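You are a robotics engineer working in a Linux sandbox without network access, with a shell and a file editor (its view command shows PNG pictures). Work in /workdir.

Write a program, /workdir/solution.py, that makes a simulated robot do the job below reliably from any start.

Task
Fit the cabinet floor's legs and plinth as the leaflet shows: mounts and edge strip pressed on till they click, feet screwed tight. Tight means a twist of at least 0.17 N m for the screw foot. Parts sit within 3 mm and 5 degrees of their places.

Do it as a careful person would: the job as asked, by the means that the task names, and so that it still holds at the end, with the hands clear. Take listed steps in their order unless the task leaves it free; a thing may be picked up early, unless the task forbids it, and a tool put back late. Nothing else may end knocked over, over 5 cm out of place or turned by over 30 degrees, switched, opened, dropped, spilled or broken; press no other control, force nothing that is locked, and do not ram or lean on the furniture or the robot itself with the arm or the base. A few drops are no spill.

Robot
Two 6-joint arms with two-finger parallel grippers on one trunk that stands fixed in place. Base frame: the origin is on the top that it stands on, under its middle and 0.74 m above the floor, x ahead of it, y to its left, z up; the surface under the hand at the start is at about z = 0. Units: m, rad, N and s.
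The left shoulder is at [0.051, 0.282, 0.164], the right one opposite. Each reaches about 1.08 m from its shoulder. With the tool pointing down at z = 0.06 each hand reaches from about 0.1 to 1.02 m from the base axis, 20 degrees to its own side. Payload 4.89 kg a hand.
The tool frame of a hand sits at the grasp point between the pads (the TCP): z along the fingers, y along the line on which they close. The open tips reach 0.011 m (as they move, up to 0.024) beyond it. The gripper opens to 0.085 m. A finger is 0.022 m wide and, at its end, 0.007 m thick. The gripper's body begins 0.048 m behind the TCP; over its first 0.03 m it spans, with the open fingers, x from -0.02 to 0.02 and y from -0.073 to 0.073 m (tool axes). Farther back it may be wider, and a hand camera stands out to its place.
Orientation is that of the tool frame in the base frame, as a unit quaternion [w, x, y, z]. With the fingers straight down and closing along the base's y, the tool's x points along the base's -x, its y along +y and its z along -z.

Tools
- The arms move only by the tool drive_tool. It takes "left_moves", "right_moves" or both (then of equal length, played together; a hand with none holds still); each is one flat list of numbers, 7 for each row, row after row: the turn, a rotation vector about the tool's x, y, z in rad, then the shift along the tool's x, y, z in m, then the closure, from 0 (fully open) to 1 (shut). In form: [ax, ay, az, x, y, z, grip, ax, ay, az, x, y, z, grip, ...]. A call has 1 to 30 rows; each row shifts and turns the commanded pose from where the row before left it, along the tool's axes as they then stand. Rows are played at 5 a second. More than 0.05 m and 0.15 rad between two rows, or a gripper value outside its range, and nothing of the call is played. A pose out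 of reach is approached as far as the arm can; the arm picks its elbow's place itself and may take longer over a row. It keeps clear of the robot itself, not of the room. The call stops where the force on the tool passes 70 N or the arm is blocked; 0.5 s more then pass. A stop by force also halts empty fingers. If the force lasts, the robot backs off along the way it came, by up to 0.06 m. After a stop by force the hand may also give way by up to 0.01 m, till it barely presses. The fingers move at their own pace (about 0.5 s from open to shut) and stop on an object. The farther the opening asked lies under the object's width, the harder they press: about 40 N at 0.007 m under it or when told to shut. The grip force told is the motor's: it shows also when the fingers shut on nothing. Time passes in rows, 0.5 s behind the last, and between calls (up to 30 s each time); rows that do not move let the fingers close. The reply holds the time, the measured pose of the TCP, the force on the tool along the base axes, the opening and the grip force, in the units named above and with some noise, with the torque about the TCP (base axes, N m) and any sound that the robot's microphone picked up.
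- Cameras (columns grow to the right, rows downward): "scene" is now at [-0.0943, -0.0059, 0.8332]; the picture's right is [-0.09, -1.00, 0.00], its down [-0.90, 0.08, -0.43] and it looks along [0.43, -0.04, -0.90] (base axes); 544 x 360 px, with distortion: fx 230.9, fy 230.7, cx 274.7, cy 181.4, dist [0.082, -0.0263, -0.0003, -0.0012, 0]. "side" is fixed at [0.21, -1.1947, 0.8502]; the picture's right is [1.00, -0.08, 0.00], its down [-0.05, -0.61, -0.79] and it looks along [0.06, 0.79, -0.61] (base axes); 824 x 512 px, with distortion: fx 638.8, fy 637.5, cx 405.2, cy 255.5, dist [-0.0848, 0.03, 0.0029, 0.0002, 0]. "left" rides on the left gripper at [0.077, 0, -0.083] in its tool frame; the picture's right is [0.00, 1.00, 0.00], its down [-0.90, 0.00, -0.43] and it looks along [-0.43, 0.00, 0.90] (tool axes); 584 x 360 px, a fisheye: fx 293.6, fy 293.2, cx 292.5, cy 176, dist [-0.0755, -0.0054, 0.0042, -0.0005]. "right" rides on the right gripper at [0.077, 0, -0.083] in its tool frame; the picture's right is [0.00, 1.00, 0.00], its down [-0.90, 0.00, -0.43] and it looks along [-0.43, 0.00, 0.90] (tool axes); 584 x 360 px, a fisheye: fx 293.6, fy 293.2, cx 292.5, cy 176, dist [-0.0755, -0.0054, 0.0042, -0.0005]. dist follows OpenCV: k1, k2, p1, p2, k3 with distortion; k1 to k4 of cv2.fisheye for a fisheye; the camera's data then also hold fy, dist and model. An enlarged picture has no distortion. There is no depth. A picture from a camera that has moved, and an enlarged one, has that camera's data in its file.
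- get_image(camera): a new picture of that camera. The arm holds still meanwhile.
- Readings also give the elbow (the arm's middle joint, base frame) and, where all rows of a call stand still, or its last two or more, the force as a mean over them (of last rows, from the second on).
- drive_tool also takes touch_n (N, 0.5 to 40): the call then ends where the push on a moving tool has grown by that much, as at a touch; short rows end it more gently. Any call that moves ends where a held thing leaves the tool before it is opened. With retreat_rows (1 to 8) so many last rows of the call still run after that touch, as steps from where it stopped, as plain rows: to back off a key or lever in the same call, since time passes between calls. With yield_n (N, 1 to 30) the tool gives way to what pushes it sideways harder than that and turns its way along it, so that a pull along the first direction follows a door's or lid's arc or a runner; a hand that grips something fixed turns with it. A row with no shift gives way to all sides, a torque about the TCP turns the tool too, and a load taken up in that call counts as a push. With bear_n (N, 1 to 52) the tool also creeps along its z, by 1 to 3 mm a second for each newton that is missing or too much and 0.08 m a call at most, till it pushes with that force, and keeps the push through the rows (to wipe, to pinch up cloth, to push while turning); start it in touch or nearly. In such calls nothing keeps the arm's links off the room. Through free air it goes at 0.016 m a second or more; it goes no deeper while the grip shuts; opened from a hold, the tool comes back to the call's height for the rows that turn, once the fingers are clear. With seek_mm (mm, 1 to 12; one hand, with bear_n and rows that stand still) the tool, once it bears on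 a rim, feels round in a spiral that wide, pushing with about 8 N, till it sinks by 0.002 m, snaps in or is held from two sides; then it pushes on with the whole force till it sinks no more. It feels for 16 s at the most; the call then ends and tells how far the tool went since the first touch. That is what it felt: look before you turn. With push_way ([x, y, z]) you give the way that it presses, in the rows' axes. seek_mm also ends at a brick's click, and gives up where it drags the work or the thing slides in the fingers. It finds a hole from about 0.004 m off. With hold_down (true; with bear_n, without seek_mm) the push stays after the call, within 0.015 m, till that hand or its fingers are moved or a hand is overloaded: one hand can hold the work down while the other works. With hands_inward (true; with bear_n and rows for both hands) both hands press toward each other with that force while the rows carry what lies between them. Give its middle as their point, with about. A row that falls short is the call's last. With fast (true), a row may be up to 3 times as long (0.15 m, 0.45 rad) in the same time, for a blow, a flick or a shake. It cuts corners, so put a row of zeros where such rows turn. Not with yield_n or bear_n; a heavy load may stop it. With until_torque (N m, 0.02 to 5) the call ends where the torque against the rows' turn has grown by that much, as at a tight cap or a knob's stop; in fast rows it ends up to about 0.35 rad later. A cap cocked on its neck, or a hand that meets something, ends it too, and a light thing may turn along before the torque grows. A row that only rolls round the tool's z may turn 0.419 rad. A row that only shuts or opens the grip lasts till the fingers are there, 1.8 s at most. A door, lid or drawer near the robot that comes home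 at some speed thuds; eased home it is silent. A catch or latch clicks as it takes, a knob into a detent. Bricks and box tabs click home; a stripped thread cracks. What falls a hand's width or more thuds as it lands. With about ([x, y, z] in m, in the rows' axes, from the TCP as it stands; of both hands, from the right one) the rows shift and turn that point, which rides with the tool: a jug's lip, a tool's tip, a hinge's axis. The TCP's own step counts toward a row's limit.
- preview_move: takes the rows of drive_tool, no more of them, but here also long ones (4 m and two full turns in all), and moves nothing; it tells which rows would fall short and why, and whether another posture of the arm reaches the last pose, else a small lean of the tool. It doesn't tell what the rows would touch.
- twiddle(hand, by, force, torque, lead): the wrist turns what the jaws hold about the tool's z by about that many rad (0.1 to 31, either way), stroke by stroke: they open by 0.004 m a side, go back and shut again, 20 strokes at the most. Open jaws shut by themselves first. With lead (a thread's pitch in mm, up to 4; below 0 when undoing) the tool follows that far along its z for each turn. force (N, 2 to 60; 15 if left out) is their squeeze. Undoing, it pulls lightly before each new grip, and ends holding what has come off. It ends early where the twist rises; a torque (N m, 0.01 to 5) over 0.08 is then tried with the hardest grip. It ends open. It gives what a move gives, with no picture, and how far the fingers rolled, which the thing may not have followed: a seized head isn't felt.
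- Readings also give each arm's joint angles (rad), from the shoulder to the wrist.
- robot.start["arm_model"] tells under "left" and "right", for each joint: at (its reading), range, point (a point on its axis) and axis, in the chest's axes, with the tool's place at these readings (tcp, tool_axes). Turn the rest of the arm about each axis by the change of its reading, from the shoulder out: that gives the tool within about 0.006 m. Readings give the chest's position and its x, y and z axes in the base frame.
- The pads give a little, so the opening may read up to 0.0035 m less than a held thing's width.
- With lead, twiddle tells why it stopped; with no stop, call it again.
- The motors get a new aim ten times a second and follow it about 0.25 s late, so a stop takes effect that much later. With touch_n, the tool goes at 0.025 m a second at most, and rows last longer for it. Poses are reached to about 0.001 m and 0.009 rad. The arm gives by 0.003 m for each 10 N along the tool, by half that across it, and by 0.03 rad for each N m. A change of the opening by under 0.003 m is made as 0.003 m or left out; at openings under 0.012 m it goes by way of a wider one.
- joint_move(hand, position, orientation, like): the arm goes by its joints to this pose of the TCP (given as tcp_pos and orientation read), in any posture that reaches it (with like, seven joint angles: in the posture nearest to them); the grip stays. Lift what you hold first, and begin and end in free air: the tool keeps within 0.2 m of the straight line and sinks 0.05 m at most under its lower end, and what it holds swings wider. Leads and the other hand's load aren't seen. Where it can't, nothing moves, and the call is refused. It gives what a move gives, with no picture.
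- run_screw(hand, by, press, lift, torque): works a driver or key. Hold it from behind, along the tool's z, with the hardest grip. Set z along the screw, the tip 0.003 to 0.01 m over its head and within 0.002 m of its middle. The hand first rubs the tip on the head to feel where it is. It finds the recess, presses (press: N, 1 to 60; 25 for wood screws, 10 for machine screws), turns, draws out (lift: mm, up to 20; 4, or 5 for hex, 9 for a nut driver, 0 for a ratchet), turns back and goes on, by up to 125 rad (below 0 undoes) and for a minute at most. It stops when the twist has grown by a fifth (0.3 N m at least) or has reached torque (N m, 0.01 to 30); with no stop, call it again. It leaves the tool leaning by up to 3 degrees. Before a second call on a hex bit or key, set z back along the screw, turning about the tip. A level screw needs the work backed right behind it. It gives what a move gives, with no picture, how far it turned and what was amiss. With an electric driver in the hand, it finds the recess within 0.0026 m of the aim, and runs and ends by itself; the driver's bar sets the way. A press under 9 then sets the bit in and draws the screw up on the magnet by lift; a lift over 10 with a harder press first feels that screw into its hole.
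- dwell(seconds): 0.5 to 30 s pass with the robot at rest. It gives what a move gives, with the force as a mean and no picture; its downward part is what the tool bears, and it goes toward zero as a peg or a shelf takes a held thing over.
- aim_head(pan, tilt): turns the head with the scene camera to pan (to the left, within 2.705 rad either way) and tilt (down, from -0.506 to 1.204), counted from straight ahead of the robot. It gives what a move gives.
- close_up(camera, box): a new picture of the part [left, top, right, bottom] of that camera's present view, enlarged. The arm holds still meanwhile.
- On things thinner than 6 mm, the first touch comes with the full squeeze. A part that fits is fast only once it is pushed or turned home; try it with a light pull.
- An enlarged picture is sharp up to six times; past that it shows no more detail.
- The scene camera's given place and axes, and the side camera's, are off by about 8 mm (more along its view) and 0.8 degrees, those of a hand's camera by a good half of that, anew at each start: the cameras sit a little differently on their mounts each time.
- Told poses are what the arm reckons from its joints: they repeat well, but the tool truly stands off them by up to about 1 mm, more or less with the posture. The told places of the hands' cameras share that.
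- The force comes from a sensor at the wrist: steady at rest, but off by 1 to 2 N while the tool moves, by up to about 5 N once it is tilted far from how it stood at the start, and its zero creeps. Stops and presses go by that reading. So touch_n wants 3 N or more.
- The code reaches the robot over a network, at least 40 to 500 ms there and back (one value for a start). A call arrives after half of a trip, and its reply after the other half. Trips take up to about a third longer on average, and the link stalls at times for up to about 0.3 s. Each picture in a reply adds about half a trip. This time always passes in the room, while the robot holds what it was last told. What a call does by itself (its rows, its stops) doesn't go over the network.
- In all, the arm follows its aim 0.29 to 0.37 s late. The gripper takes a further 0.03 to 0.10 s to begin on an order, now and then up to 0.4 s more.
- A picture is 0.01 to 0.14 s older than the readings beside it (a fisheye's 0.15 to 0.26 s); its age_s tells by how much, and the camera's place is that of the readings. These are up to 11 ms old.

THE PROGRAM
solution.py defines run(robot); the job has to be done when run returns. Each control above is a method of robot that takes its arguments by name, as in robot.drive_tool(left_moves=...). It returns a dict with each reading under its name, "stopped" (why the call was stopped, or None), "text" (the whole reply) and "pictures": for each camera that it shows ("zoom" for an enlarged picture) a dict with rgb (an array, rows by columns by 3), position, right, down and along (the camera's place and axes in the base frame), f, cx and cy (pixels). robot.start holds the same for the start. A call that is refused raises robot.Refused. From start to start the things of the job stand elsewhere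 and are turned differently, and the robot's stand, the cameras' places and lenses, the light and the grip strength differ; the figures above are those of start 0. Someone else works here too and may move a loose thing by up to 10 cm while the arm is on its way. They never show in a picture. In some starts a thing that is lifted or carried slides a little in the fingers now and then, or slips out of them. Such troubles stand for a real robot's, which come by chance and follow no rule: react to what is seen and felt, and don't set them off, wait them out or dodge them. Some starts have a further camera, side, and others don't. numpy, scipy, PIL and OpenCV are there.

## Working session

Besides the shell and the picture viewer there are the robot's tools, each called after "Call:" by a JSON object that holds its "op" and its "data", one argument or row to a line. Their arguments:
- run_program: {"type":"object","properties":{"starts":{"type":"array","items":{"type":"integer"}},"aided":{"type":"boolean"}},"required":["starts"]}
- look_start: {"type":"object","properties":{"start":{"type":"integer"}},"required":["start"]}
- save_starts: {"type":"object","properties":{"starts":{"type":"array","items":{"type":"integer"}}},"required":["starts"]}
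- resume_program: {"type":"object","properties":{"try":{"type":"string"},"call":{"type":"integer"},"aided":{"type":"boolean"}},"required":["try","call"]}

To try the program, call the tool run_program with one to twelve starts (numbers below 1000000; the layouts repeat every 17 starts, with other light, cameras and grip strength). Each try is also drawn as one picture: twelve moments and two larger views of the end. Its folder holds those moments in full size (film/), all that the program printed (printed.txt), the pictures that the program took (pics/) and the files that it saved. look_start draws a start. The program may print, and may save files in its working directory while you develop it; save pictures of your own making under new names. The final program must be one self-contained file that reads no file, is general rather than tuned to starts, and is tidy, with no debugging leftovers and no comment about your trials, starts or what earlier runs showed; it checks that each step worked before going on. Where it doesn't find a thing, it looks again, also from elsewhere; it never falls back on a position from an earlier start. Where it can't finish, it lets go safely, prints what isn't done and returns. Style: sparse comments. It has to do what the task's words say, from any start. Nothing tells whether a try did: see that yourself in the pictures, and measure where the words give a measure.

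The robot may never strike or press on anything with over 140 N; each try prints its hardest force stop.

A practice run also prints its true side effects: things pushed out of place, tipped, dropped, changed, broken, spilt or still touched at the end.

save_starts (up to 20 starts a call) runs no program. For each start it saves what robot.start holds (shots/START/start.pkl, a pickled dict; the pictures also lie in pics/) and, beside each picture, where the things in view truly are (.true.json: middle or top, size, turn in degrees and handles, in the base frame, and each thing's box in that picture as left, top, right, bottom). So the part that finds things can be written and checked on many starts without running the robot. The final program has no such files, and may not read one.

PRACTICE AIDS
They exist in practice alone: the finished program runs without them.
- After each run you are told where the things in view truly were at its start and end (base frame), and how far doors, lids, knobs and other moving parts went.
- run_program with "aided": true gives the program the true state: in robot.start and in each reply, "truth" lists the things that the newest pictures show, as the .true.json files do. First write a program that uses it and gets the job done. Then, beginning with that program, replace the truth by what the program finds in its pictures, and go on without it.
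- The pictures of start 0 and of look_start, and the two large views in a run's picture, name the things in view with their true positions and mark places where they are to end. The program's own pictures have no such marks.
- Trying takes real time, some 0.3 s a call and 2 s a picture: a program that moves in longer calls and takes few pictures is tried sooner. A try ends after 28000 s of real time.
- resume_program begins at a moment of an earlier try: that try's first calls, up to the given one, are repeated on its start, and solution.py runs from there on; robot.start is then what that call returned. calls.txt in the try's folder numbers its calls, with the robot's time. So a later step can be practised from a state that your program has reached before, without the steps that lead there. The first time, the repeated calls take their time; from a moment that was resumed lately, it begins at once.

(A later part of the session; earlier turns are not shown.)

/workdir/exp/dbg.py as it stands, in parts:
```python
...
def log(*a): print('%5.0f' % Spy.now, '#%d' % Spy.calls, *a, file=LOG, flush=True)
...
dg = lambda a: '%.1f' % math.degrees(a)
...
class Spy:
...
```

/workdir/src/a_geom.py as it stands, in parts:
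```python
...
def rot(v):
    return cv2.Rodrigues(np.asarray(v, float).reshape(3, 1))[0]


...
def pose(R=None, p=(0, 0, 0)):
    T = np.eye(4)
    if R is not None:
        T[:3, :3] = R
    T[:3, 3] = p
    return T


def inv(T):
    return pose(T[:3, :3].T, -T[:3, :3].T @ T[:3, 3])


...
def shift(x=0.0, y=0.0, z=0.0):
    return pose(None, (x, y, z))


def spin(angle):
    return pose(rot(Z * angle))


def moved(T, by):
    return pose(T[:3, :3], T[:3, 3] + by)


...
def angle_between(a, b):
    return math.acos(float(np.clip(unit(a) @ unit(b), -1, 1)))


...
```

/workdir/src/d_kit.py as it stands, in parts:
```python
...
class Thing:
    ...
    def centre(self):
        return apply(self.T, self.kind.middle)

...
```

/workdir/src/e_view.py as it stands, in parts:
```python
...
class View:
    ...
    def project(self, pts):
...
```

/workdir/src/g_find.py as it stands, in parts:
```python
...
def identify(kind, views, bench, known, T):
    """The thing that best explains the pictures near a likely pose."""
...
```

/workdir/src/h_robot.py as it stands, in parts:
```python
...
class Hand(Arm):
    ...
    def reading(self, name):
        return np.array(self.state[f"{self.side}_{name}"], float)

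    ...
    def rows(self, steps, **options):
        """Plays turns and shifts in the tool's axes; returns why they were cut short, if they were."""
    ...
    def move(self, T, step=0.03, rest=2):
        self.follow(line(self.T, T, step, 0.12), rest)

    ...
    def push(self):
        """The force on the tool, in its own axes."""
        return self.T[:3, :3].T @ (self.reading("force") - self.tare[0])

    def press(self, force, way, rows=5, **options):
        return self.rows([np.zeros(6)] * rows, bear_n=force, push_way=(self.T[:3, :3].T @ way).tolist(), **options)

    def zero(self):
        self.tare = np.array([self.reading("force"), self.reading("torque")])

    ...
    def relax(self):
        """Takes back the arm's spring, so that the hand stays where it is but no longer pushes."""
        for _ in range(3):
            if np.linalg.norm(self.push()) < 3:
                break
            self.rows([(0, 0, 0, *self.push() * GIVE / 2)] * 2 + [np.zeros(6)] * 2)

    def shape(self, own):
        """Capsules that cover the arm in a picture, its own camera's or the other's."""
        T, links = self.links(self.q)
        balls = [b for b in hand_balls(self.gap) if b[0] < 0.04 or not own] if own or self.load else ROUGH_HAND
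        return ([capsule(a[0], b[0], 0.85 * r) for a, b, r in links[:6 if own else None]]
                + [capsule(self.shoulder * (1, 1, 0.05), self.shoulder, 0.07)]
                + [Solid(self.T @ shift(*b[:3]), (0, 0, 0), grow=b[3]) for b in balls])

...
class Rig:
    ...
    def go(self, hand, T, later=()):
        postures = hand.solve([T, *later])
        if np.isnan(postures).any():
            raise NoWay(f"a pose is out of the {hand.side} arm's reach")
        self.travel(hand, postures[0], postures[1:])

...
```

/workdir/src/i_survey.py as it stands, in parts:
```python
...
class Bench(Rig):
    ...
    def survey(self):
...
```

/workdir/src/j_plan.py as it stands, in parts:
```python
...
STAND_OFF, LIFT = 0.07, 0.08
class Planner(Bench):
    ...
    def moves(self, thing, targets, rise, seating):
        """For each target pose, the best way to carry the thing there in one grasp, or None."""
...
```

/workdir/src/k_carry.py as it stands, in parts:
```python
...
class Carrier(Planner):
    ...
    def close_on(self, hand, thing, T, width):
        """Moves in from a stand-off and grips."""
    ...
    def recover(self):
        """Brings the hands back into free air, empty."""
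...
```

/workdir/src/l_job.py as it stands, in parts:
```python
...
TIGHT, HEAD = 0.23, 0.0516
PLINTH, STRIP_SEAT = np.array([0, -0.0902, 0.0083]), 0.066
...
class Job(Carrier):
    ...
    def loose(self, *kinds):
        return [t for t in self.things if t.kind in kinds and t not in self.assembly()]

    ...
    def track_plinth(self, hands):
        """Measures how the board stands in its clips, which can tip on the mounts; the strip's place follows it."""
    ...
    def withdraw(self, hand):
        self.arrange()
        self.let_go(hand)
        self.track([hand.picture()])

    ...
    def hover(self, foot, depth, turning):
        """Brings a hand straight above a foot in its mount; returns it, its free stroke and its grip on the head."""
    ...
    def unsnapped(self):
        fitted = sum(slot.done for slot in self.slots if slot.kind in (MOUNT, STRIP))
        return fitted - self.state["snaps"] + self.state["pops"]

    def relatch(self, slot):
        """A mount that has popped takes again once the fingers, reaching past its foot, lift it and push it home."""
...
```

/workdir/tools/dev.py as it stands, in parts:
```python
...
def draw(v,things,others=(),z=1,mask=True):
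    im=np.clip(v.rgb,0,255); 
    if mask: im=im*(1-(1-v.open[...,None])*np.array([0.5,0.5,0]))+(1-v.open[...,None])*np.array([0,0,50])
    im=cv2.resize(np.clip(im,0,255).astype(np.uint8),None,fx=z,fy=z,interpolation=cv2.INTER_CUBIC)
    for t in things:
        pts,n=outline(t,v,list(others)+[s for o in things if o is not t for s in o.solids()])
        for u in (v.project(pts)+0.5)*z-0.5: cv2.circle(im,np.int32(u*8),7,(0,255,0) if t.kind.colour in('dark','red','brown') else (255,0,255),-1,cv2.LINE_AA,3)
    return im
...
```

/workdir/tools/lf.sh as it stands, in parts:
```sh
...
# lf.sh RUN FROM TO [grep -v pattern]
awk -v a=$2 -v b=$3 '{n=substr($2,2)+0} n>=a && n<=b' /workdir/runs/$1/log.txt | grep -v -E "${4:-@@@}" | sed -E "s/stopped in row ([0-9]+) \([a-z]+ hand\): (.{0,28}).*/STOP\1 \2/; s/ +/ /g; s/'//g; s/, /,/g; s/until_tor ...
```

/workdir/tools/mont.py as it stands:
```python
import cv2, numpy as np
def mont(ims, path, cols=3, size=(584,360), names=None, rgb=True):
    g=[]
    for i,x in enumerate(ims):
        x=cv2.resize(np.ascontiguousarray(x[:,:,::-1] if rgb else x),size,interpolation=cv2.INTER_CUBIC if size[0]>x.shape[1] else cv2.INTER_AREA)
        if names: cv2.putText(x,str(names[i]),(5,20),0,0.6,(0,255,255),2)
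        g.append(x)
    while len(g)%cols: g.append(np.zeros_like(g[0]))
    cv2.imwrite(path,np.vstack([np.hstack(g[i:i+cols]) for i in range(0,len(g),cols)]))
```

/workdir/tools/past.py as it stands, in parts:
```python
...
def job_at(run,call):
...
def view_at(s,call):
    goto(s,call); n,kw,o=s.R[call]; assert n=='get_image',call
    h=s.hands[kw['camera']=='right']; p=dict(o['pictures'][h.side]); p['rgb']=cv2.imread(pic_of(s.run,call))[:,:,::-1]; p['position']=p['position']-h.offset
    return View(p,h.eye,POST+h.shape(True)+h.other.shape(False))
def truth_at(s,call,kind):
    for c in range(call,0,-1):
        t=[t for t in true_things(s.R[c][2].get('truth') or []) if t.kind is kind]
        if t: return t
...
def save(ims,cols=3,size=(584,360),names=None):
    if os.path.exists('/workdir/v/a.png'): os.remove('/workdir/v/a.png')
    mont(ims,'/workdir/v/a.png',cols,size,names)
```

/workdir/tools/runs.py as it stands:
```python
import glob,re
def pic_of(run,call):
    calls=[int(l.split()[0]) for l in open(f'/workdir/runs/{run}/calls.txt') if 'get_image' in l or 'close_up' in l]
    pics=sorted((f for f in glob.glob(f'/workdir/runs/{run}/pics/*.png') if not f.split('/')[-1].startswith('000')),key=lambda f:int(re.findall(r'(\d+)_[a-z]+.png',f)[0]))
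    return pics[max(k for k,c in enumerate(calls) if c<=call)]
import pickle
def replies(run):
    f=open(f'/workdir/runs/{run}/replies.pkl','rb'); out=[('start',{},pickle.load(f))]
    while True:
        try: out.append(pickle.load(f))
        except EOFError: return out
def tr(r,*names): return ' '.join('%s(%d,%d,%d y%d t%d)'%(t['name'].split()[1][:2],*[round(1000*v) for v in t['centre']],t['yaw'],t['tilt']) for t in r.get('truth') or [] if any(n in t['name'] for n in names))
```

```bash
cd /workdir && n=$(grep -n "next_move.*board" runs/031_start2/log.txt | head -1 | cut -d: -f1); tail -n +$n runs/031_start2/log.txt | grep -v -E " look |follow_panel|watch" | sed -E "s/stopped in row ([0-9]+) \([a-z]+ hand\): (.{0,28}).*/STOP\1 \2/; s/ +/ /g; s/'//g; s/, /,/g; s/ q5 [-0-9.]+//; s/ gap [0-9.]+//" | cut -c1-200 | head -90
```

```text
 983 #444 next_move right board (340.3,361.0,46.2) cost 1.0 w12 lean 0,1 FINAL to (108.6,151.9,26.3) 
 986 #446 inspect err (-0.3,1.2,-1.4) yaw 0.1 tilt 0.9/0 
 994 #449 r {touch_n: 6} 13 p (339.4,360.0,81.7) F [-0.1,-0.6,-0.4] T [0.07,0.0,0.0] 
 998 #451 take True 
 1005 #454 r {touch_n: 6} 8 p (105.3,152.0,153.1) F [0.3,-0.4,-1.7] T [0.05,0.04,0.0] 
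 1008 #457 check_hold 0.86 err (0.1,0.2,-0.2) yaw -0.6 tilt 1.4/2 hold (-1.2,-0.2,74.3) 
 1011 #460 check_hold 0.84 err (0.6,0.2,-1.3) yaw -0.3 tilt 1.9/2 hold (-0.8,-0.2,75.1) 
 1017 #462 r {touch_n: 5} 12 p (106.1,151.5,101.8) F [-0.1,-1.0,-0.4] T [0.01,-0.03,0.0] 
 1017 #462 lower (0.5) 
 1017 #462 slide_on True h (0.5) 
 1021 #465 fill ======== board True loose 0 
 1028 #469 track_plinth 0.97 err (-0.3,0.7,0.2) yaw -0.5 tilt 7.1/8 off (-1.0,0.8,-0.4) lean 5.8 
 1028 #469 next_move left strip (352.2,-69.0,7.5) cost 1.8 w18 lean 0,7 FINAL to (100.3,152.4,91.0) 
 1040 #472 inspect err (1.2,0.1,-1.0) yaw -0.1 tilt 0.3/0 
 1045 #474 l {touch_n: 6} 13 p (352.7,-70.2,27.1) F [-0.4,0.7,0.4] T [-0.08,-0.07,0.03] 
 1049 #476 take True 
 1056 #479 l {touch_n: 6} 8 p (94.7,152.9,156.7) F [-0.4,0.9,-0.3] T [-0.12,-0.08,0.0] 
 1060 #482 check_hold 0.84 err (-0.8,-0.3,0.9) yaw 0.4 tilt 7.5/8 hold (1.5,-0.2,26.4) 
 1063 #485 check_hold 0.88 err (-0.2,0.0,0.3) yaw 0.5 tilt 7.2/7 hold (1.2,-0.3,26.3) 
 1068 #487 l {touch_n: 5} 4 p (97.1,152.9,127.9) F [0.1,0.4,-0.4] T [-0.04,0.04,0.06] 
 1068 #487 lower (8.8) 
 1070 #488 l {bear_n: 10,yield_n: 2} 5 p (97.1,152.5,118.8) F [-2.6,2.3,13.9] T [-0.04,0.06,0.04] 
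 1072 #489 l {bear_n: 32,yield_n: 2} 8 p (98.5,152.8,117.5) F [-8.0,0.4,28.3] T [-0.15,0.21,0.05] HEARD snap 
 1075 #490 l {bear_n: 2,yield_n: 2} 8 p (97.6,154.2,117.9) F [-1.0,0.7,0.4] T [-0.11,0.13,0.01] 
 1075 #490 cap True h (-0.0) 
 1096 #501 straighten F [-0.1 3.3 5.2] h (0.2,-1.1,67.5) 
 1101 #504 fill ======== strip True loose 0 
 1107 #508 track_plinth 0.74 err (-0.4,0.1,0.2) yaw -0.4 tilt 8.2/9 off (-0.1,0.3,-0.6) lean 6.8 
 1117 #511 l {touch_n: 6} 13 p (95.3,151.2,115.0) F [0.0,0.8,0.5] T [-0.1,0.0,0.02] 
 1141 #523 straighten F [-1.4 3.9 4.7] h (0.4,-1.2,67.0) 
 1145 #526 true_up False fl(198,161,12 t1) cl(141,50,40 t8) cl(121,259,40 t8) bo(103,151,64 t10) mo(239,270,41 t1) mo(156,51,39 t1) mo(135,260,39 t1) mo(259,61,42 t1) ed(97,151,98 t10) 
 1152 #530 track_plinth 0.73 err (-0.7,0.8,0.3) yaw -0.4 tilt 9.2/10 off (-0.1,0.9,-0.4) lean 7.8 
 1162 #533 l {touch_n: 6} 13 p (94.1,150.7,115.0) F [0.1,0.6,0.2] T [-0.07,0.01,0.02] 
 1180 #542 straighten F [-0.9 4.4 3.6] h (0.3,-0.7,67.7) 
 1185 #545 true_up False fl(198,161,12 t1) cl(141,50,40 t8) cl(121,259,40 t8) bo(103,151,64 t9) mo(238,271,41 t1) mo(156,51,39 t1) mo(135,260,39 t1) mo(259,61,42 t1) ed(97,151,98 t9) 
 1191 #549 track_plinth 0.72 err (-0.8,0.6,-0.1) yaw -0.4 tilt 8.7/9 off (0.0,0.6,-0.7) lean 7.3 
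 1201 #552 l {touch_n: 6} 13 p (94.8,151.2,113.4) F [0.0,1.4,0.3] T [-0.19,-0.03,-0.01] 
 1225 #564 straighten F [-0.4 3.9 4.6] h (0.5,-1.1,67.3) 
 1229 #567 true_up False fl(198,161,12 t1) cl(141,50,40 t8) cl(121,259,40 t8) bo(103,151,64 t10) mo(238,271,41 t1) mo(156,51,39 t1) mo(135,260,39 t1) mo(259,61,42 t1) ed(97,150,98 t10) 
 1236 #571 track_plinth 0.74 err (-1.1,0.2,0.0) yaw -0.3 tilt 9.2/10 off (0.4,0.9,-0.4) lean 7.8 
 1246 #574 l {touch_n: 6} 13 p (93.9,150.1,113.5) F [0.1,0.7,0.4] T [-0.08,0.01,0.01] 
 1264 #583 straighten F [-1. 3.3 2.9] h (0.9,-1.0,67.2) 
 1268 #586 true_up False fl(198,161,12 t1) cl(141,50,40 t8) cl(120,259,40 t8) bo(103,150,64 t9) mo(238,271,41 t1) mo(156,51,39 t1) mo(135,260,39 t1) mo(259,61,42 t1) ed(98,150,98 t9) 
 1275 #590 track_plinth 0.73 err (-0.7,0.7,0.2) yaw -0.3 tilt 8.4/9 off (0.9,0.5,-0.5) lean 6.9 
 1285 #593 l {touch_n: 6} 13 p (95.2,149.8,115.3) F [0.4,0.9,0.4] T [-0.12,0.05,0.01] 
 1307 #604 straighten F [-0.6 3.7 3.2] h (0.4,-1.3,67.5) 
 1311 #607 true_up False fl(197,161,12 t1) cl(141,50,40 t8) cl(120,259,40 t8) bo(103,151,64 t8) mo(238,271,41 t1) mo(155,51,39 t1) mo(135,260,39 t1) mo(259,61,42 t1) ed(98,150,99 t8) 
 1318 #611 track_plinth 0.72 err (-0.6,0.0,0.1) yaw -0.3 tilt 7.5/8 off (0.6,0.2,-0.6) lean 6.1 
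 1328 #614 l {touch_n: 6} 13 p (95.5,150.4,114.6) F [-0.3,1.1,0.3] T [-0.14,-0.05,0.01] 
 1346 #623 straighten F [-1.3 4.9 2.8] h (0.5,-1.2,67.2) 
 1349 #626 true_up False fl(197,161,12 t1) cl(141,50,40 t8) cl(120,259,40 t8) bo(103,151,64 t8) mo(238,271,41 t1) mo(155,51,39 t1) mo(134,260,39 t1) mo(259,61,42 t1) ed(98,151,99 t8) 
 1356 #630 track_plinth 0.75 err (-0.8,0.2,0.1) yaw -0.2 tilt 7.6/8 off (0.3,0.2,-0.6) lean 6.2 
 1366 #633 l {touch_n: 6} 13 p (95.9,150.6,113.7) F [-0.1,0.8,0.6] T [-0.1,-0.01,0.01] 
 1386 #643 straighten F [-0.1 2.3 4.2] h (0.6,-0.8,67.6) 
 1390 #646 true_up False fl(197,161,12 t1) cl(141,50,40 t8) cl(120,259,40 t8) bo(102,151,64 t9) mo(238,271,41 t1) mo(155,51,39 t1) mo(134,260,39 t1) mo(259,61,42 t1) ed(97,150,98 t9) 
 1397 #648 finish loose 0 
 1397 #648 cpu 67.754867605
```

```bash
cd /workdir && for r in runs/028_* runs/031_*; do echo -n "${r:5}: "; grep -E "straighten|true_up|track_plinth" $r/log.txt | sed -E 's/.*straighten F (\[[^]]*\]) h (.*)/S\1\2/; s/.*true_up (True|False).*/\1/; s/.*track_plinth.* lean ([-0-9.]+).*/L\1/; s/ +/ /g; s/\[ /[/' | grep -v -E "True|False" | tr -d '\n' | cut -c1-250; echo; done | grep -v ": $"
```

```text
028_start0: S[-0.4 3.4 3.5](-0.3,-3.0,0.9) L6.4S[-0. 3. 3.5](1.1,-2.7,1.7) L1.1S[-0.5 1.6 4.6](0.7,-1.2,66.3) L0.7

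028_start1: S[1. 5.6 2.7](0.4,-2.2,1.3) L6.1S[-1.6 2. 3.9](-0.6,-2.9,1.7) L2.4S[-0. 5.3 3.2](0.3,-2.4,0.9) L1.7S[0.2 2.2 5. ](-0.2,-1.9,66.4) L6.4S[-0.8 2.6 5.4](0.7,-0.8,66.0) L0.3

028_start10: S[-0.4 5.8 2.7](-0.1,-2.1,0.9) L2.5S[1.7 6.9 5.3](-0.5,-1.9,0.6) L2.6S[2.3 6.8 4.3](-0.5,-2.2,0.6) L0.7L1.5L7.0L7.2S[-1.3 1.6 4.5](-0.2,-1.4,66.7) L0.6

028_start11: S[-0.6 6. 2.8](-0.9,-2.0,0.1) L6.2S[0.2 5.6 4.1](-0.2,-2.3,1.5) L6.1S[-0.4 4.9 4.2](-0.1,-2.4,1.2) L6.1S[-0.5 4.9 3.9](-0.2,-2.1,1.3) L6.8L6.7L6.5S[-0.1 2.4 5.5](-0.1,-1.0,65.6) L0.9

028_start2: S[1.4 4.7 4.6](0.3,-2.2,0.0) L5.6S[-0.5 3.5 3.2](0.6,-2.3,2.2) L6.9S[-0.5 4.1 2.7](1.3,-2.5,1.5) L1.9L7.0L8.4L8.3L7.9L8.2

028_start4: S[1.1 3.8 3.4](0.4,-2.3,0.2) L6.3S[-0.8 4.5 3.4](-0.4,-2.4,1.4) L6.3S[1. 4.4 2.8](-0.4,-2.5,1.4) L6.3S[0.4 3.9 4. ](0.2,-2.4,1.1) S[-0.1 3.8 3.2](-0.2,-1.0,66.4) L0.8

028_start6: S[-0.6 4.8 3.5](-0.2,-1.9,1.0) L2.8S[-1. 5.8 4.7](0.3,-2.1,0.9) L1.2 1293 #593 track_plinth SETBACK the plinth is not in its clips

028_start9: S[0.6 3.4 2.6](0.1,-2.8,1.1) L6.5S[-0.9 4.2 2.8](0.2,-2.7,1.5) L6.0S[-0.5 4.1 3.1](0.1,-2.6,1.4) L6.1S[-0.2 5.5 2.6](0.5,-2.6,1.5)  1890 #839 track_plinth SETBACK the plinth is not in its clips

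031_start13: L6.9S[-1.6 3.8 5.2](-0.2,-0.8,67.6) L1.0

031_start14: L6.5L7.6S[0.2 3.4 3.5](0.1,-0.9,67.4) L0.5L0.4L0.4

031_start15: L7.8L7.7S[-2.1 5. 3.8](1.2,-1.1,67.8) L0.6L0.4L0.5

031_start16: L8.0L9.1L9.2S[-0.6 6.4 4.5](0.4,-1.4,68.1) L1.0L0.8L1.0

031_start2: L5.8S[-0.1 3.3 5.2](0.2,-1.1,67.5) L6.8S[-1.4 3.9 4.7](0.4,-1.2,67.0) L7.8S[-0.9 4.4 3.6](0.3,-0.7,67.7) L7.3S[-0.4 3.9 4.6](0.5,-1.1,67.3) L7.8S[-1. 3.3 2.9](0.9,-1.0,67.2) L6.9S[-0.6 3.7 3.2](0.4,-1.3,67.5) L6.1S[-1.3 4.9 2.8](0.5,-1.2,67.2) L6.2S[

031_start3: L6.2L6.5S[-0.1 2.4 3. ](-0.5,-0.9,67.9) L0.5L0.1L0.3

031_start5: L5.8S[0. -0.4 4.5](-0.3,0.6,66.3) L8.0S[-0.6 3.8 4.3](0.3,-1.4,66.7) L0.4

031_start6: L9.6L11.6S[0.9 3.8 4.5](-0.9,-1.6,66.6) L10.8S[1.3 4.2 3.9](-0.5,-1.1,66.9) L10.6S[-0.6 4.8 4. ](-0.2,-1.2,67.0) L10.2S[0.4 2.8 3.2](-0.1,-1.2,67.0) L10.2S[-0.7 3.6 3.3](-0.3,-1.5,67.0) L10.2S[-0.6 4.5 3.6](-0.1,-1.5,67.0) L10.2S[1.2 3.5 3.6](-0.5,-1

031_start8: L5.8S[-1.1 3.2 4.9](0.0,-1.4,67.4) L0.5
```

```bash
cd /workdir && python - <<'EOF'
import sys; sys.path.insert(0,'tools')
import cv2,os,numpy as np
from mont import mont
ims=[cv2.imread(f'shots/{n}/pics/000_scene.png') for n in (2,9)]+[cv2.imread(f'shots/{n}/pics/000_side.png') for n in (2,9) if os.path.exists(f'shots/{n}/pics/000_side.png')]
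ims=[cv2.resize(i[60:330,90:470],(760,540),interpolation=cv2.INTER_CUBIC) if i.shape[0]==360 else cv2.resize(i,(760,540)) for i in ims]
os.remove('v/a.png'); cv2.imwrite('v/a.png',np.hstack(ims[:2]))
EOF
ls runs/031_start2 runs/031_start2/film | head -60
```

```text
runs/031_start2:
calls.txt
ck_110.pkl
ck_138.pkl
ck_175.pkl
ck_198.pkl
ck_223.pkl
ck_290.pkl
ck_342.pkl
ck_396.pkl
ck_444.pkl
ck_469.pkl
ck_64.pkl
ck_646.pkl
film
film.png
log.txt
pics
printed.txt
replies.pkl
solution.py

runs/031_start2/film:
00_0s.png
01_51s.png
02_116s.png
03_165s.png
04_235s.png
05_331s.png
06_470s.png
07_647s.png
08_889s.png
09_1040s.png
10_1218s.png
11_1397s.png
```

View /workdir/v/a.png

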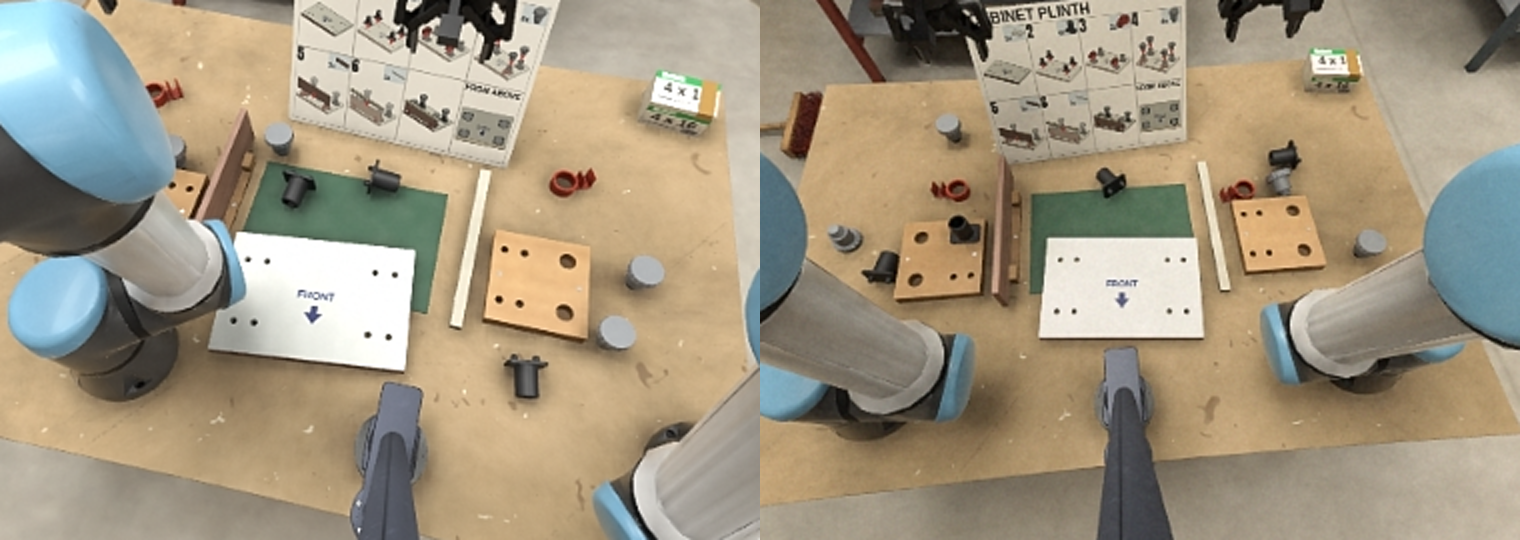

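```bash
cd /workdir && cat > exp/e_lock.py <<'EOF'

def tl(s):
    out = []
    for k in ('panel', 'board', 'clip'):
        out += [(t['tilt'], round(1000 * t['centre'][2])) for t in Spy.truth if k in t['name']][:1]
    return out
def grab(s):
    strip = s.strip.part; move = s.moves(strip, [strip.T], LIFT, True)[0]
    hand, T = move.hand, strip.T @ move.grasp @ shift(z=0.004); hand.opening = move.opening
    s.go(hand, T @ shift(z=-STAND_OFF), [T]); s.close_on(hand, strip, T, move.width); return hand
def variant(self, hand, lean2=0.025, back=0.0, load=2.6, lift=0.0025):
    hand.exit = hand.T @ shift(z=-STAND_OFF)
    end = spin(math.pi * ((self.panel.T[:3, 0] @ (hand.T @ hand.hold)[:3, 0]) < 0))
    grasp = shift(z=STRIP_SEAT) @ end @ inv(hand.hold)
    goal = lambda out, lean: self.panel.T @ shift(*PLINTH + (0, -out, lift)) @ pose(rot(X * -lean)) @ grasp
    F = lambda: np.round(self.panel.T[:3, :3].T @ (hand.reading('force') - hand.tare[0]), 1)
    hand.move(goal(0, 0), 0.001, 3); hand.zero()
    hand.move(goal(0.003, 0.05), 0.001); f1 = F()
    hand.move(goal(0.003, lean2), 0.001, 3); f2 = F()
    if back:
        hand.rows([(0, 0, 0, *hand.T[:3, :3].T @ self.panel.T[:3, 1] * (back + max(f2[1], 0) * 0.00015) / 3)] * 3 + [np.zeros(6)] * 3)
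    down = hand.T[:3, :3].T @ -self.up; n = 0
    for n in range(20):
        if hand.push() @ down < -load: break
        hand.rows([(0, 0, 0, *0.0004 * down)] + [np.zeros(6)] * 3)
    return '%s %s n%d %s' % (f1, f2, n, F())
def trial(s, tag, **k):
    try:
        hand = grab(s); text = variant(s, hand, **k); s.withdraw(hand); s.track_plinth(s.hands)
        log('> LOCK', tag, k, text, 'lean', dg(-math.asin(s.board.place[1, 2])), tl(s), 'L', s.unsnapped())
    except Setback as e: log('> FAILED', e); s.recover()
def drag(s, d):
    hand = grab(s); hand.move(moved(hand.T, 0.001 * Z), 0.001); hand.zero()
    hand.move(moved(hand.T, s.panel.T[:3, 1] * d), 0.003); log('> DRAG', np.round(hand.push(), 1)); hand.relax()
    s.panel.T = moved(s.panel.T, s.panel.T[:3, 1] * (d - 0.003)); s.withdraw(hand); s.track_plinth(s.hands); log('> DRAGGED', tl(s), dg(angle_between(s.up, Z)))
def provoke(s, slot):
    hand, _, T = s.hover(slot.part, 0.015, False); s.close_on(hand, slot.part, T, HEAD); T0 = hand.T
    for k in range(6):
        if s.unsnapped() > 0: break
        hand.move(T0 @ pose(rot(X * 0.012 * (k + 1))), rest=3)
    hand.move(moved(T0, 0.0025 * Z), 0.001, 3); hand.press(2, -Z, 6, yield_n=1); s.withdraw(hand); log('> PROVOKED', s.unsnapped())
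def work(s):
    s.survey(); s.track_plinth(s.hands)
    for k in dict(lean2=0.04), dict(back=0.0005), dict(load=6), dict(lean2=0.01), dict(load=1.5), dict(lean2=0.04, load=6): trial(s, 'tilted', **k)
    drag(s, 0.042)
    for k in {}, {}, dict(back=0.0005), dict(lean2=0.04): trial(s, '40', **k)
    drag(s, 0.035)
    for k in {}, {}: trial(s, '72', **k)
    for slot in s.feet[0], s.feet[2], s.feet[1]:
        provoke(s, slot); s.relatch(slot); log('> RELATCH', s.unsnapped())
_run2 = run
def run(robot):
    if robot.start.get('time', 0) > 1: Job.work = work
    _run2(robot)
EOF
echo /workdir/runs/031_start2/ck_646.pkl > exp/resume.txt; python tools/build.py zz exp/dbg.py exp/e_lock.py; cat tools/build.py; OMP_NUM_THREADS=1 timeout 500 python exp/smoke.py 0 | tail -5
```

```text
import glob,sys
def source(extra=(), upto='zz'):
    files=[f for f in sorted(glob.glob('/workdir/src/*.py')) if f.split('/')[-1][0]<=upto]
    return ''.join(open(f).read() for f in files+list(extra))
def load(upto='zz', extra=()):
    ns={}
    for f in [f for f in sorted(glob.glob('/workdir/src/*.py')) if f.split('/')[-1][0]<=upto]+list(extra):
        exec(compile(open(f).read(),f,'exec'),ns)
    return ns
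if __name__=='__main__':
    upto=sys.argv[1] if len(sys.argv)>1 else 'zz'
    open('/workdir/solution.py','w').write(source(sys.argv[2:],upto))
m True 122/1s | m True 158/0s | m True 227/2s | m True 294/2s | c True 330/1s | c True 370/1s | f True 481/2s | f True 592/2s | f True 699/1s | f True 806/1s | b True 842/1s | s True 912/0s | end 917.8000000000402
```

```bash
cd /workdir && for n in 3 5 6 8 13 14 15 16; do echo "== $n"; grep -E "SETBACK" runs/031_start$n/log.txt | awk '!s[$2]++' | cut -c1-130; done; grep -B7 -m2 "take SETBACK" runs/031_start6/log.txt | cut -c1-170
```

```text
== 3
  792 #382 review SETBACK a foot is not where it was
== 5
== 6
  406 #170 take SETBACK a mount was not gripped well
  424 #179 take SETBACK the fingers met something on the way to a mount
  440 #185 take SETBACK the fingers met something on the way to a mount
  591 #261 take SETBACK a clip was not gripped well
  599 #266 review SETBACK a clip is not where it was
== 8
  492 #222 review SETBACK a clip is not where it was
== 13
  214 #92 seat SETBACK the mount has shifted too far in the fingers
== 14
  408 #200 review SETBACK a clip is not where it was
== 15
 1030 #483 take SETBACK the left arm found no free way
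 1310 #622 take SETBACK a strip was not gripped well
== 16
  380 #159 follow_panel True err (-0.3,-0.2,1.0) yaw -0.1 tilt 0.2/0 at (303.8,-64.2,22.0) 90.9 
  380 #159 fill ======== mount True loose 0 [4.4s]
  380 #159 next_move right mount (369.1,-283.0,24.3) cost 9.3 w61 lean 34,60 detour to (560.0,-400.6,21.3) 
  389 #164 look (369.1,-283.0,24.3) True 
  389 #164 review err (1.3,-0.2,-0.3) yaw 80.9 tilt 105.2/108 
  389 #164 inspect err (1.3,-0.2,-0.3) yaw 80.9 tilt 105.2/108 
  403 #168      r {'touch_n': 6} 13 p (377.0,-287.9,48.9) F [-0.5, 0.6, 0.8] T [-0.09, -0.07, -0.04] gap 0.0744 q5 -1.972  
  406 #170 take SETBACK a mount was not gripped well
--
  414 #175 look (369.3,-282.2,24.7) True 
  414 #175 review err (2.1,-9.0,4.1) yaw 72.7 tilt 31.6/108 
  414 #175 inspect err (2.1,-9.0,4.1) yaw 72.7 tilt 31.6/108 
  414 #175 take False gap 74.9 
  414 #175 next_move right mount (367.1,-291.0,29.1) cost 1.8 w34 lean 4,28 FINAL to (253.5,-170.1,21.8) 
  419 #177 inspect err (2.3,-9.7,6.5) yaw 71.2 tilt 32.0/108 
  424 #179      r {'touch_n': 6} 13 p (367.2,-294.0,65.7) F [-0.4, 0.2, 2.0] T [-0.08, 0.02, 0.0] gap 0.0475 q5 -1.55  stopped in row 10 (right hand): the force on the to
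  424 #179 take SETBACK the fingers met something on the way to a mount
```

```bash
cd /workdir && cat > exp/q1.py <<'EOF'
import sys; sys.path.insert(0,'/workdir/tools')
from past import *
run,kind=sys.argv[1],NS[sys.argv[2]]; pairs=[tuple(map(int,a.split(','))) for a in sys.argv[3:]]
s=job_at(run,pairs[0][0])
ims=[];names=[]
for pair in pairs:
    V=[view_at(s,c) for c in pair]
    m=min(s.loose(kind),key=lambda t:np.linalg.norm(np.cross(t.centre()-V[0].T[:3,3],V[0].T[:3,2])))
    seen=identify(kind,V,s.top,[t for t in s.things if t is not m],m.T)
    print(pair,round(seen.score,2),np.round(seen.centre()*1000,1),np.round(seen.T[2,:3],2),[(t.centre()*1000).round().tolist() for t in truth_at(s,pair[0],kind) if np.linalg.norm(t.centre()-seen.centre())<0.05])
    for v,c in zip(V,pair):
        im=draw(v,[seen],z=3,mask=True); u=np.int32(v.project(seen.centre()[None])[0]*3)
        im=np.pad(im,((180,180),(180,180),(0,0)))
        ims.append(im[u[1]:u[1]+360,u[0]:u[0]+360]); names.append(str(c))
save(ims,4,(360,360),names)
EOF
grep -B6 -A3 "clip was not gripped" runs/031_start6/log.txt | cut -c1-170; grep -B5 "strip was not gripped" runs/031_start15/log.txt | cut -c1-170;  grep -B4 "no free way" runs/031_start15/log.txt | cut -c1-170; OMP_NUM_THREADS=1 python exp/q1.py 031_start6 MOUNT 162,164 173,175
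```

```text
  574 #252 slide_on True h (0.5) 
  578 #255 follow_panel True err (0.1,0.3,0.4) yaw -0.2 tilt 0.2/0 at (304.1,-63.7,21.4) 90.8 
  578 #255 fill ======== clip True loose 0 
  578 #255 next_move right clip (448.0,-533.8,13.2) cost 1.9 w44 lean 0,0 FINAL to (357.6,-168.0,25.8) 
  583 #257 inspect err (0.2,-0.2,-2.3) yaw -0.2 tilt 0.4/0 
  588 #259      r {'touch_n': 6} 13 p (435.3,-532.8,24.5) F [-0.1, -0.1, 0.0] T [0.01, -0.01, 0.01] gap 0.0576 q5 -0.527  
  591 #261 take SETBACK a clip was not gripped well
  593 #262 next_move right clip (448.2,-534.2,12.7) cost 1.9 w44 lean 0,0 FINAL to (357.6,-168.0,25.8) 
  599 #266 look (448.2,-534.2,12.7) True 
  599 #266 review SETBACK a clip is not where it was
 1298 #616 follow_panel True err (-0.3,-0.8,-0.0) yaw 0.4 tilt 0.4/0 at (330.7,141.2,21.0) 0.4 
 1298 #616 track_plinth 0.96 err (-0.1,-0.5,-0.4) yaw 0.1 tilt 8.2/8 off (0.7,1.2,-0.6) lean 7.8 
 1298 #616 next_move left strip (155.7,-148.5,6.7) cost 1.8 w18 lean 0,8 FINAL to (331.9,42.7,93.4) 
 1301 #618 inspect err (-1.8,-5.1,-1.1) yaw -0.5 tilt 0.3/0 
 1306 #620      l {'touch_n': 6} 13 p (155.9,-153.4,26.7) F [0.0, 0.1, -0.1] T [0.0, 0.03, 0.01] gap 0.0323 q5 2.574  
 1310 #622 take SETBACK a strip was not gripped well
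 1019 #478      l {'bear_n': 2, 'yield_n': 1} 8 p (436.1,194.4,110.2) F [0.4, 0.5, 3.5] T [0.07, 0.08, 0.06] gap 0.0517 q5 -0.061  
 1023 #481 follow_panel True err (-0.8,-0.6,-1.1) yaw -0.6 tilt 0.4/0 at (331.3,141.5,19.9) 0.4 
 1023 #481 relatch (436.1,194.5,81.3) loose 1 
 1023 #481 next_move left foot (186.2,542.4,27.9) cost 2.4 w51 lean 35,35 FINAL to (226.0,193.0,53.9) 
 1030 #483 take SETBACK the left arm found no free wayTraceback (most recent call last):
  File "/workdir/exp/q1.py", line 7, in <module>
    V=[view_at(s,c) for c in pair]
       ~~~~~~~^^^^^
  File "/workdir/tools/past.py", line 23, in view_at
    goto(s,call); n,kw,o=s.R[call]; assert n=='get_image',call
                                           ^^^^^^^^^^^^^^
AssertionError: 162
```

```bash
cd /workdir && python - <<'EOF'
import sys; sys.path.insert(0,'/workdir/tools')
from runs import replies
R=replies('031_start6'); print([c for c in range(159,186) if R[c][0]=='get_image'])
for c in range(257,268):
    n,kw,o=R[c]; print(c,n,o.get('right_finger_gap'),o.get('right_tcp_pos'),[t['centre'] for t in o.get('truth',[]) if 'clip' in t['name'] and t['centre'][1]<-0.3])
R=replies('031_start15')
for c in range(617,630):
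    n,kw,o=R[c]; print(c,n,o.get('left_finger_gap'),o.get('left_tcp_pos'),[(t['centre'],t['yaw']) for t in o.get('truth',[]) if 'strip' in t['name']])
EOF
grep -A8 "strip was not gripped" runs/031_start15/log.txt | cut -c1-170;  grep -A6 "no free way" runs/031_start15/log.txt | cut -c1-170
```

```text
[159, 161, 164, 173, 175, 177, 183]
257 get_image None None [[0.448, -0.534, 0.015]]
258 drive_tool 0.0576 [0.4347, -0.5323, 0.0738] [[0.395, -0.526, 0.015]]
259 drive_tool 0.0576 [0.4353, -0.5328, 0.0245] [[0.395, -0.526, 0.015]]
260 drive_tool 0.0355 [0.4353, -0.5328, 0.0244] [[0.395, -0.526, 0.015]]
261 drive_tool 0.0576 [0.4353, -0.5328, 0.0244] [[0.395, -0.526, 0.015]]
262 drive_tool 0.0576 [0.434, -0.5326, 0.0946] [[0.395, -0.526, 0.015]]
263 drive_tool 0.0576 [0.4342, -0.5321, 0.0944] [[0.395, -0.526, 0.015]]
264 get_image None None [[0.395, -0.526, 0.015]]
265 drive_tool 0.0576 [0.4497, -0.5479, 0.1192] [[0.395, -0.526, 0.015]]
266 get_image None None [[0.395, -0.526, 0.015]]
267 drive_tool 0.0576 [0.4466, -0.5307, 0.2528] [[0.395, -0.526, 0.015]]
617 drive_tool 0.0323 [0.1554, -0.1484, 0.0969] [([0.157, -0.148, 0.008], 81.0)]
618 get_image None None [([0.157, -0.148, 0.008], 81.0)]
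619 drive_tool 0.0323 [0.1557, -0.1529, 0.0778] [([0.085, -0.135, 0.008], 80.0)]
620 drive_tool 0.0323 [0.1559, -0.1534, 0.0267] [([0.085, -0.135, 0.008], 80.0)]
621 drive_tool 0.0103 [0.1559, -0.1534, 0.0266] [([0.085, -0.135, 0.008], 80.0)]
622 drive_tool 0.0323 [0.1559, -0.1534, 0.0266] [([0.085, -0.135, 0.008], 80.0)]
623 drive_tool 0.0323 [0.1552, -0.1486, 0.0969] [([0.085, -0.135, 0.008], 80.0)]
624 drive_tool 0.0323 [0.155, -0.1533, 0.097] [([0.085, -0.135, 0.008], 80.0)]
625 get_image None None [([0.085, -0.135, 0.008], 80.0)]
626 drive_tool 0.0323 [-0.0051, 0.2185, 0.4408] [([0.085, -0.135, 0.008], 80.0)]
627 drive_tool 0.0323 [-0.005, 0.2184, 0.4408] [([0.085, -0.135, 0.008], 80.0)]
628 get_image None None [([0.085, -0.135, 0.008], 80.0)]
629 drive_tool 0.0323 [-0.005, 0.2183, 0.4408] [([0.085, -0.135, 0.008], 80.0)]
 1310 #622 take SETBACK a strip was not gripped well
 1312 #623 next_move left strip (155.2,-153.1,6.9) cost 1.9 w18 lean 0,8 FINAL to (331.9,42.7,93.4) 
 1325 #628 look (155.2,-153.1,6.9) True 
 1325 #628 review err (-0.0,0.1,-0.6) yaw 0.1 tilt 0.0/0 
 1325 #628 inspect err (-0.0,0.1,-0.6) yaw 0.1 tilt 0.0/0 
 1325 #628 take False gap 32.3 
 1325 #628 next_move right strip (85.0,-134.9,7.4) cost 1.8 w18 lean 0,8 FINAL to (331.9,42.7,93.4) 
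 1328 #630 inspect err (-0.0,0.1,-0.8) yaw 0.0 tilt 0.2/0 
 1334 #632      r {'touch_n': 6} 13 p (86.0,-134.9,27.4) F [-0.3, 0.3, 0.3] T [-0.01, -0.06, 0.02] gap 0.0328 q5 -0.4  
 1030 #483 take SETBACK the left arm found no free way
 1030 #483 next_move left foot (186.2,542.4,27.9) cost 2.5 w51 lean 35,35 FINAL to (226.0,193.0,53.9) 
 1036 #485 inspect err (-0.0,-0.0,-1.4) yaw 0.0 tilt 0.2/0 
 1042 #487      l {'touch_n': 6} 13 p (191.6,540.3,53.8) F [0.4, 1.2, 0.9] T [-0.18, -0.05, 0.11] gap 0.066 q5 -1.04  
 1045 #489 take True gap 51.3 
 1048 #491 follow_panel True err (-0.6,-0.1,-1.0) yaw -0.4 tilt 0.3/0 at (331.4,141.9,20.0) 0.6 
 1052 #492      l {'touch_n': 6} 8 p (230.1,191.9,151.3) F [0.4, 1.2, 0.2] T [-0.16, -0.05, 0.08] gap 0.0513 q5 0.0  
```

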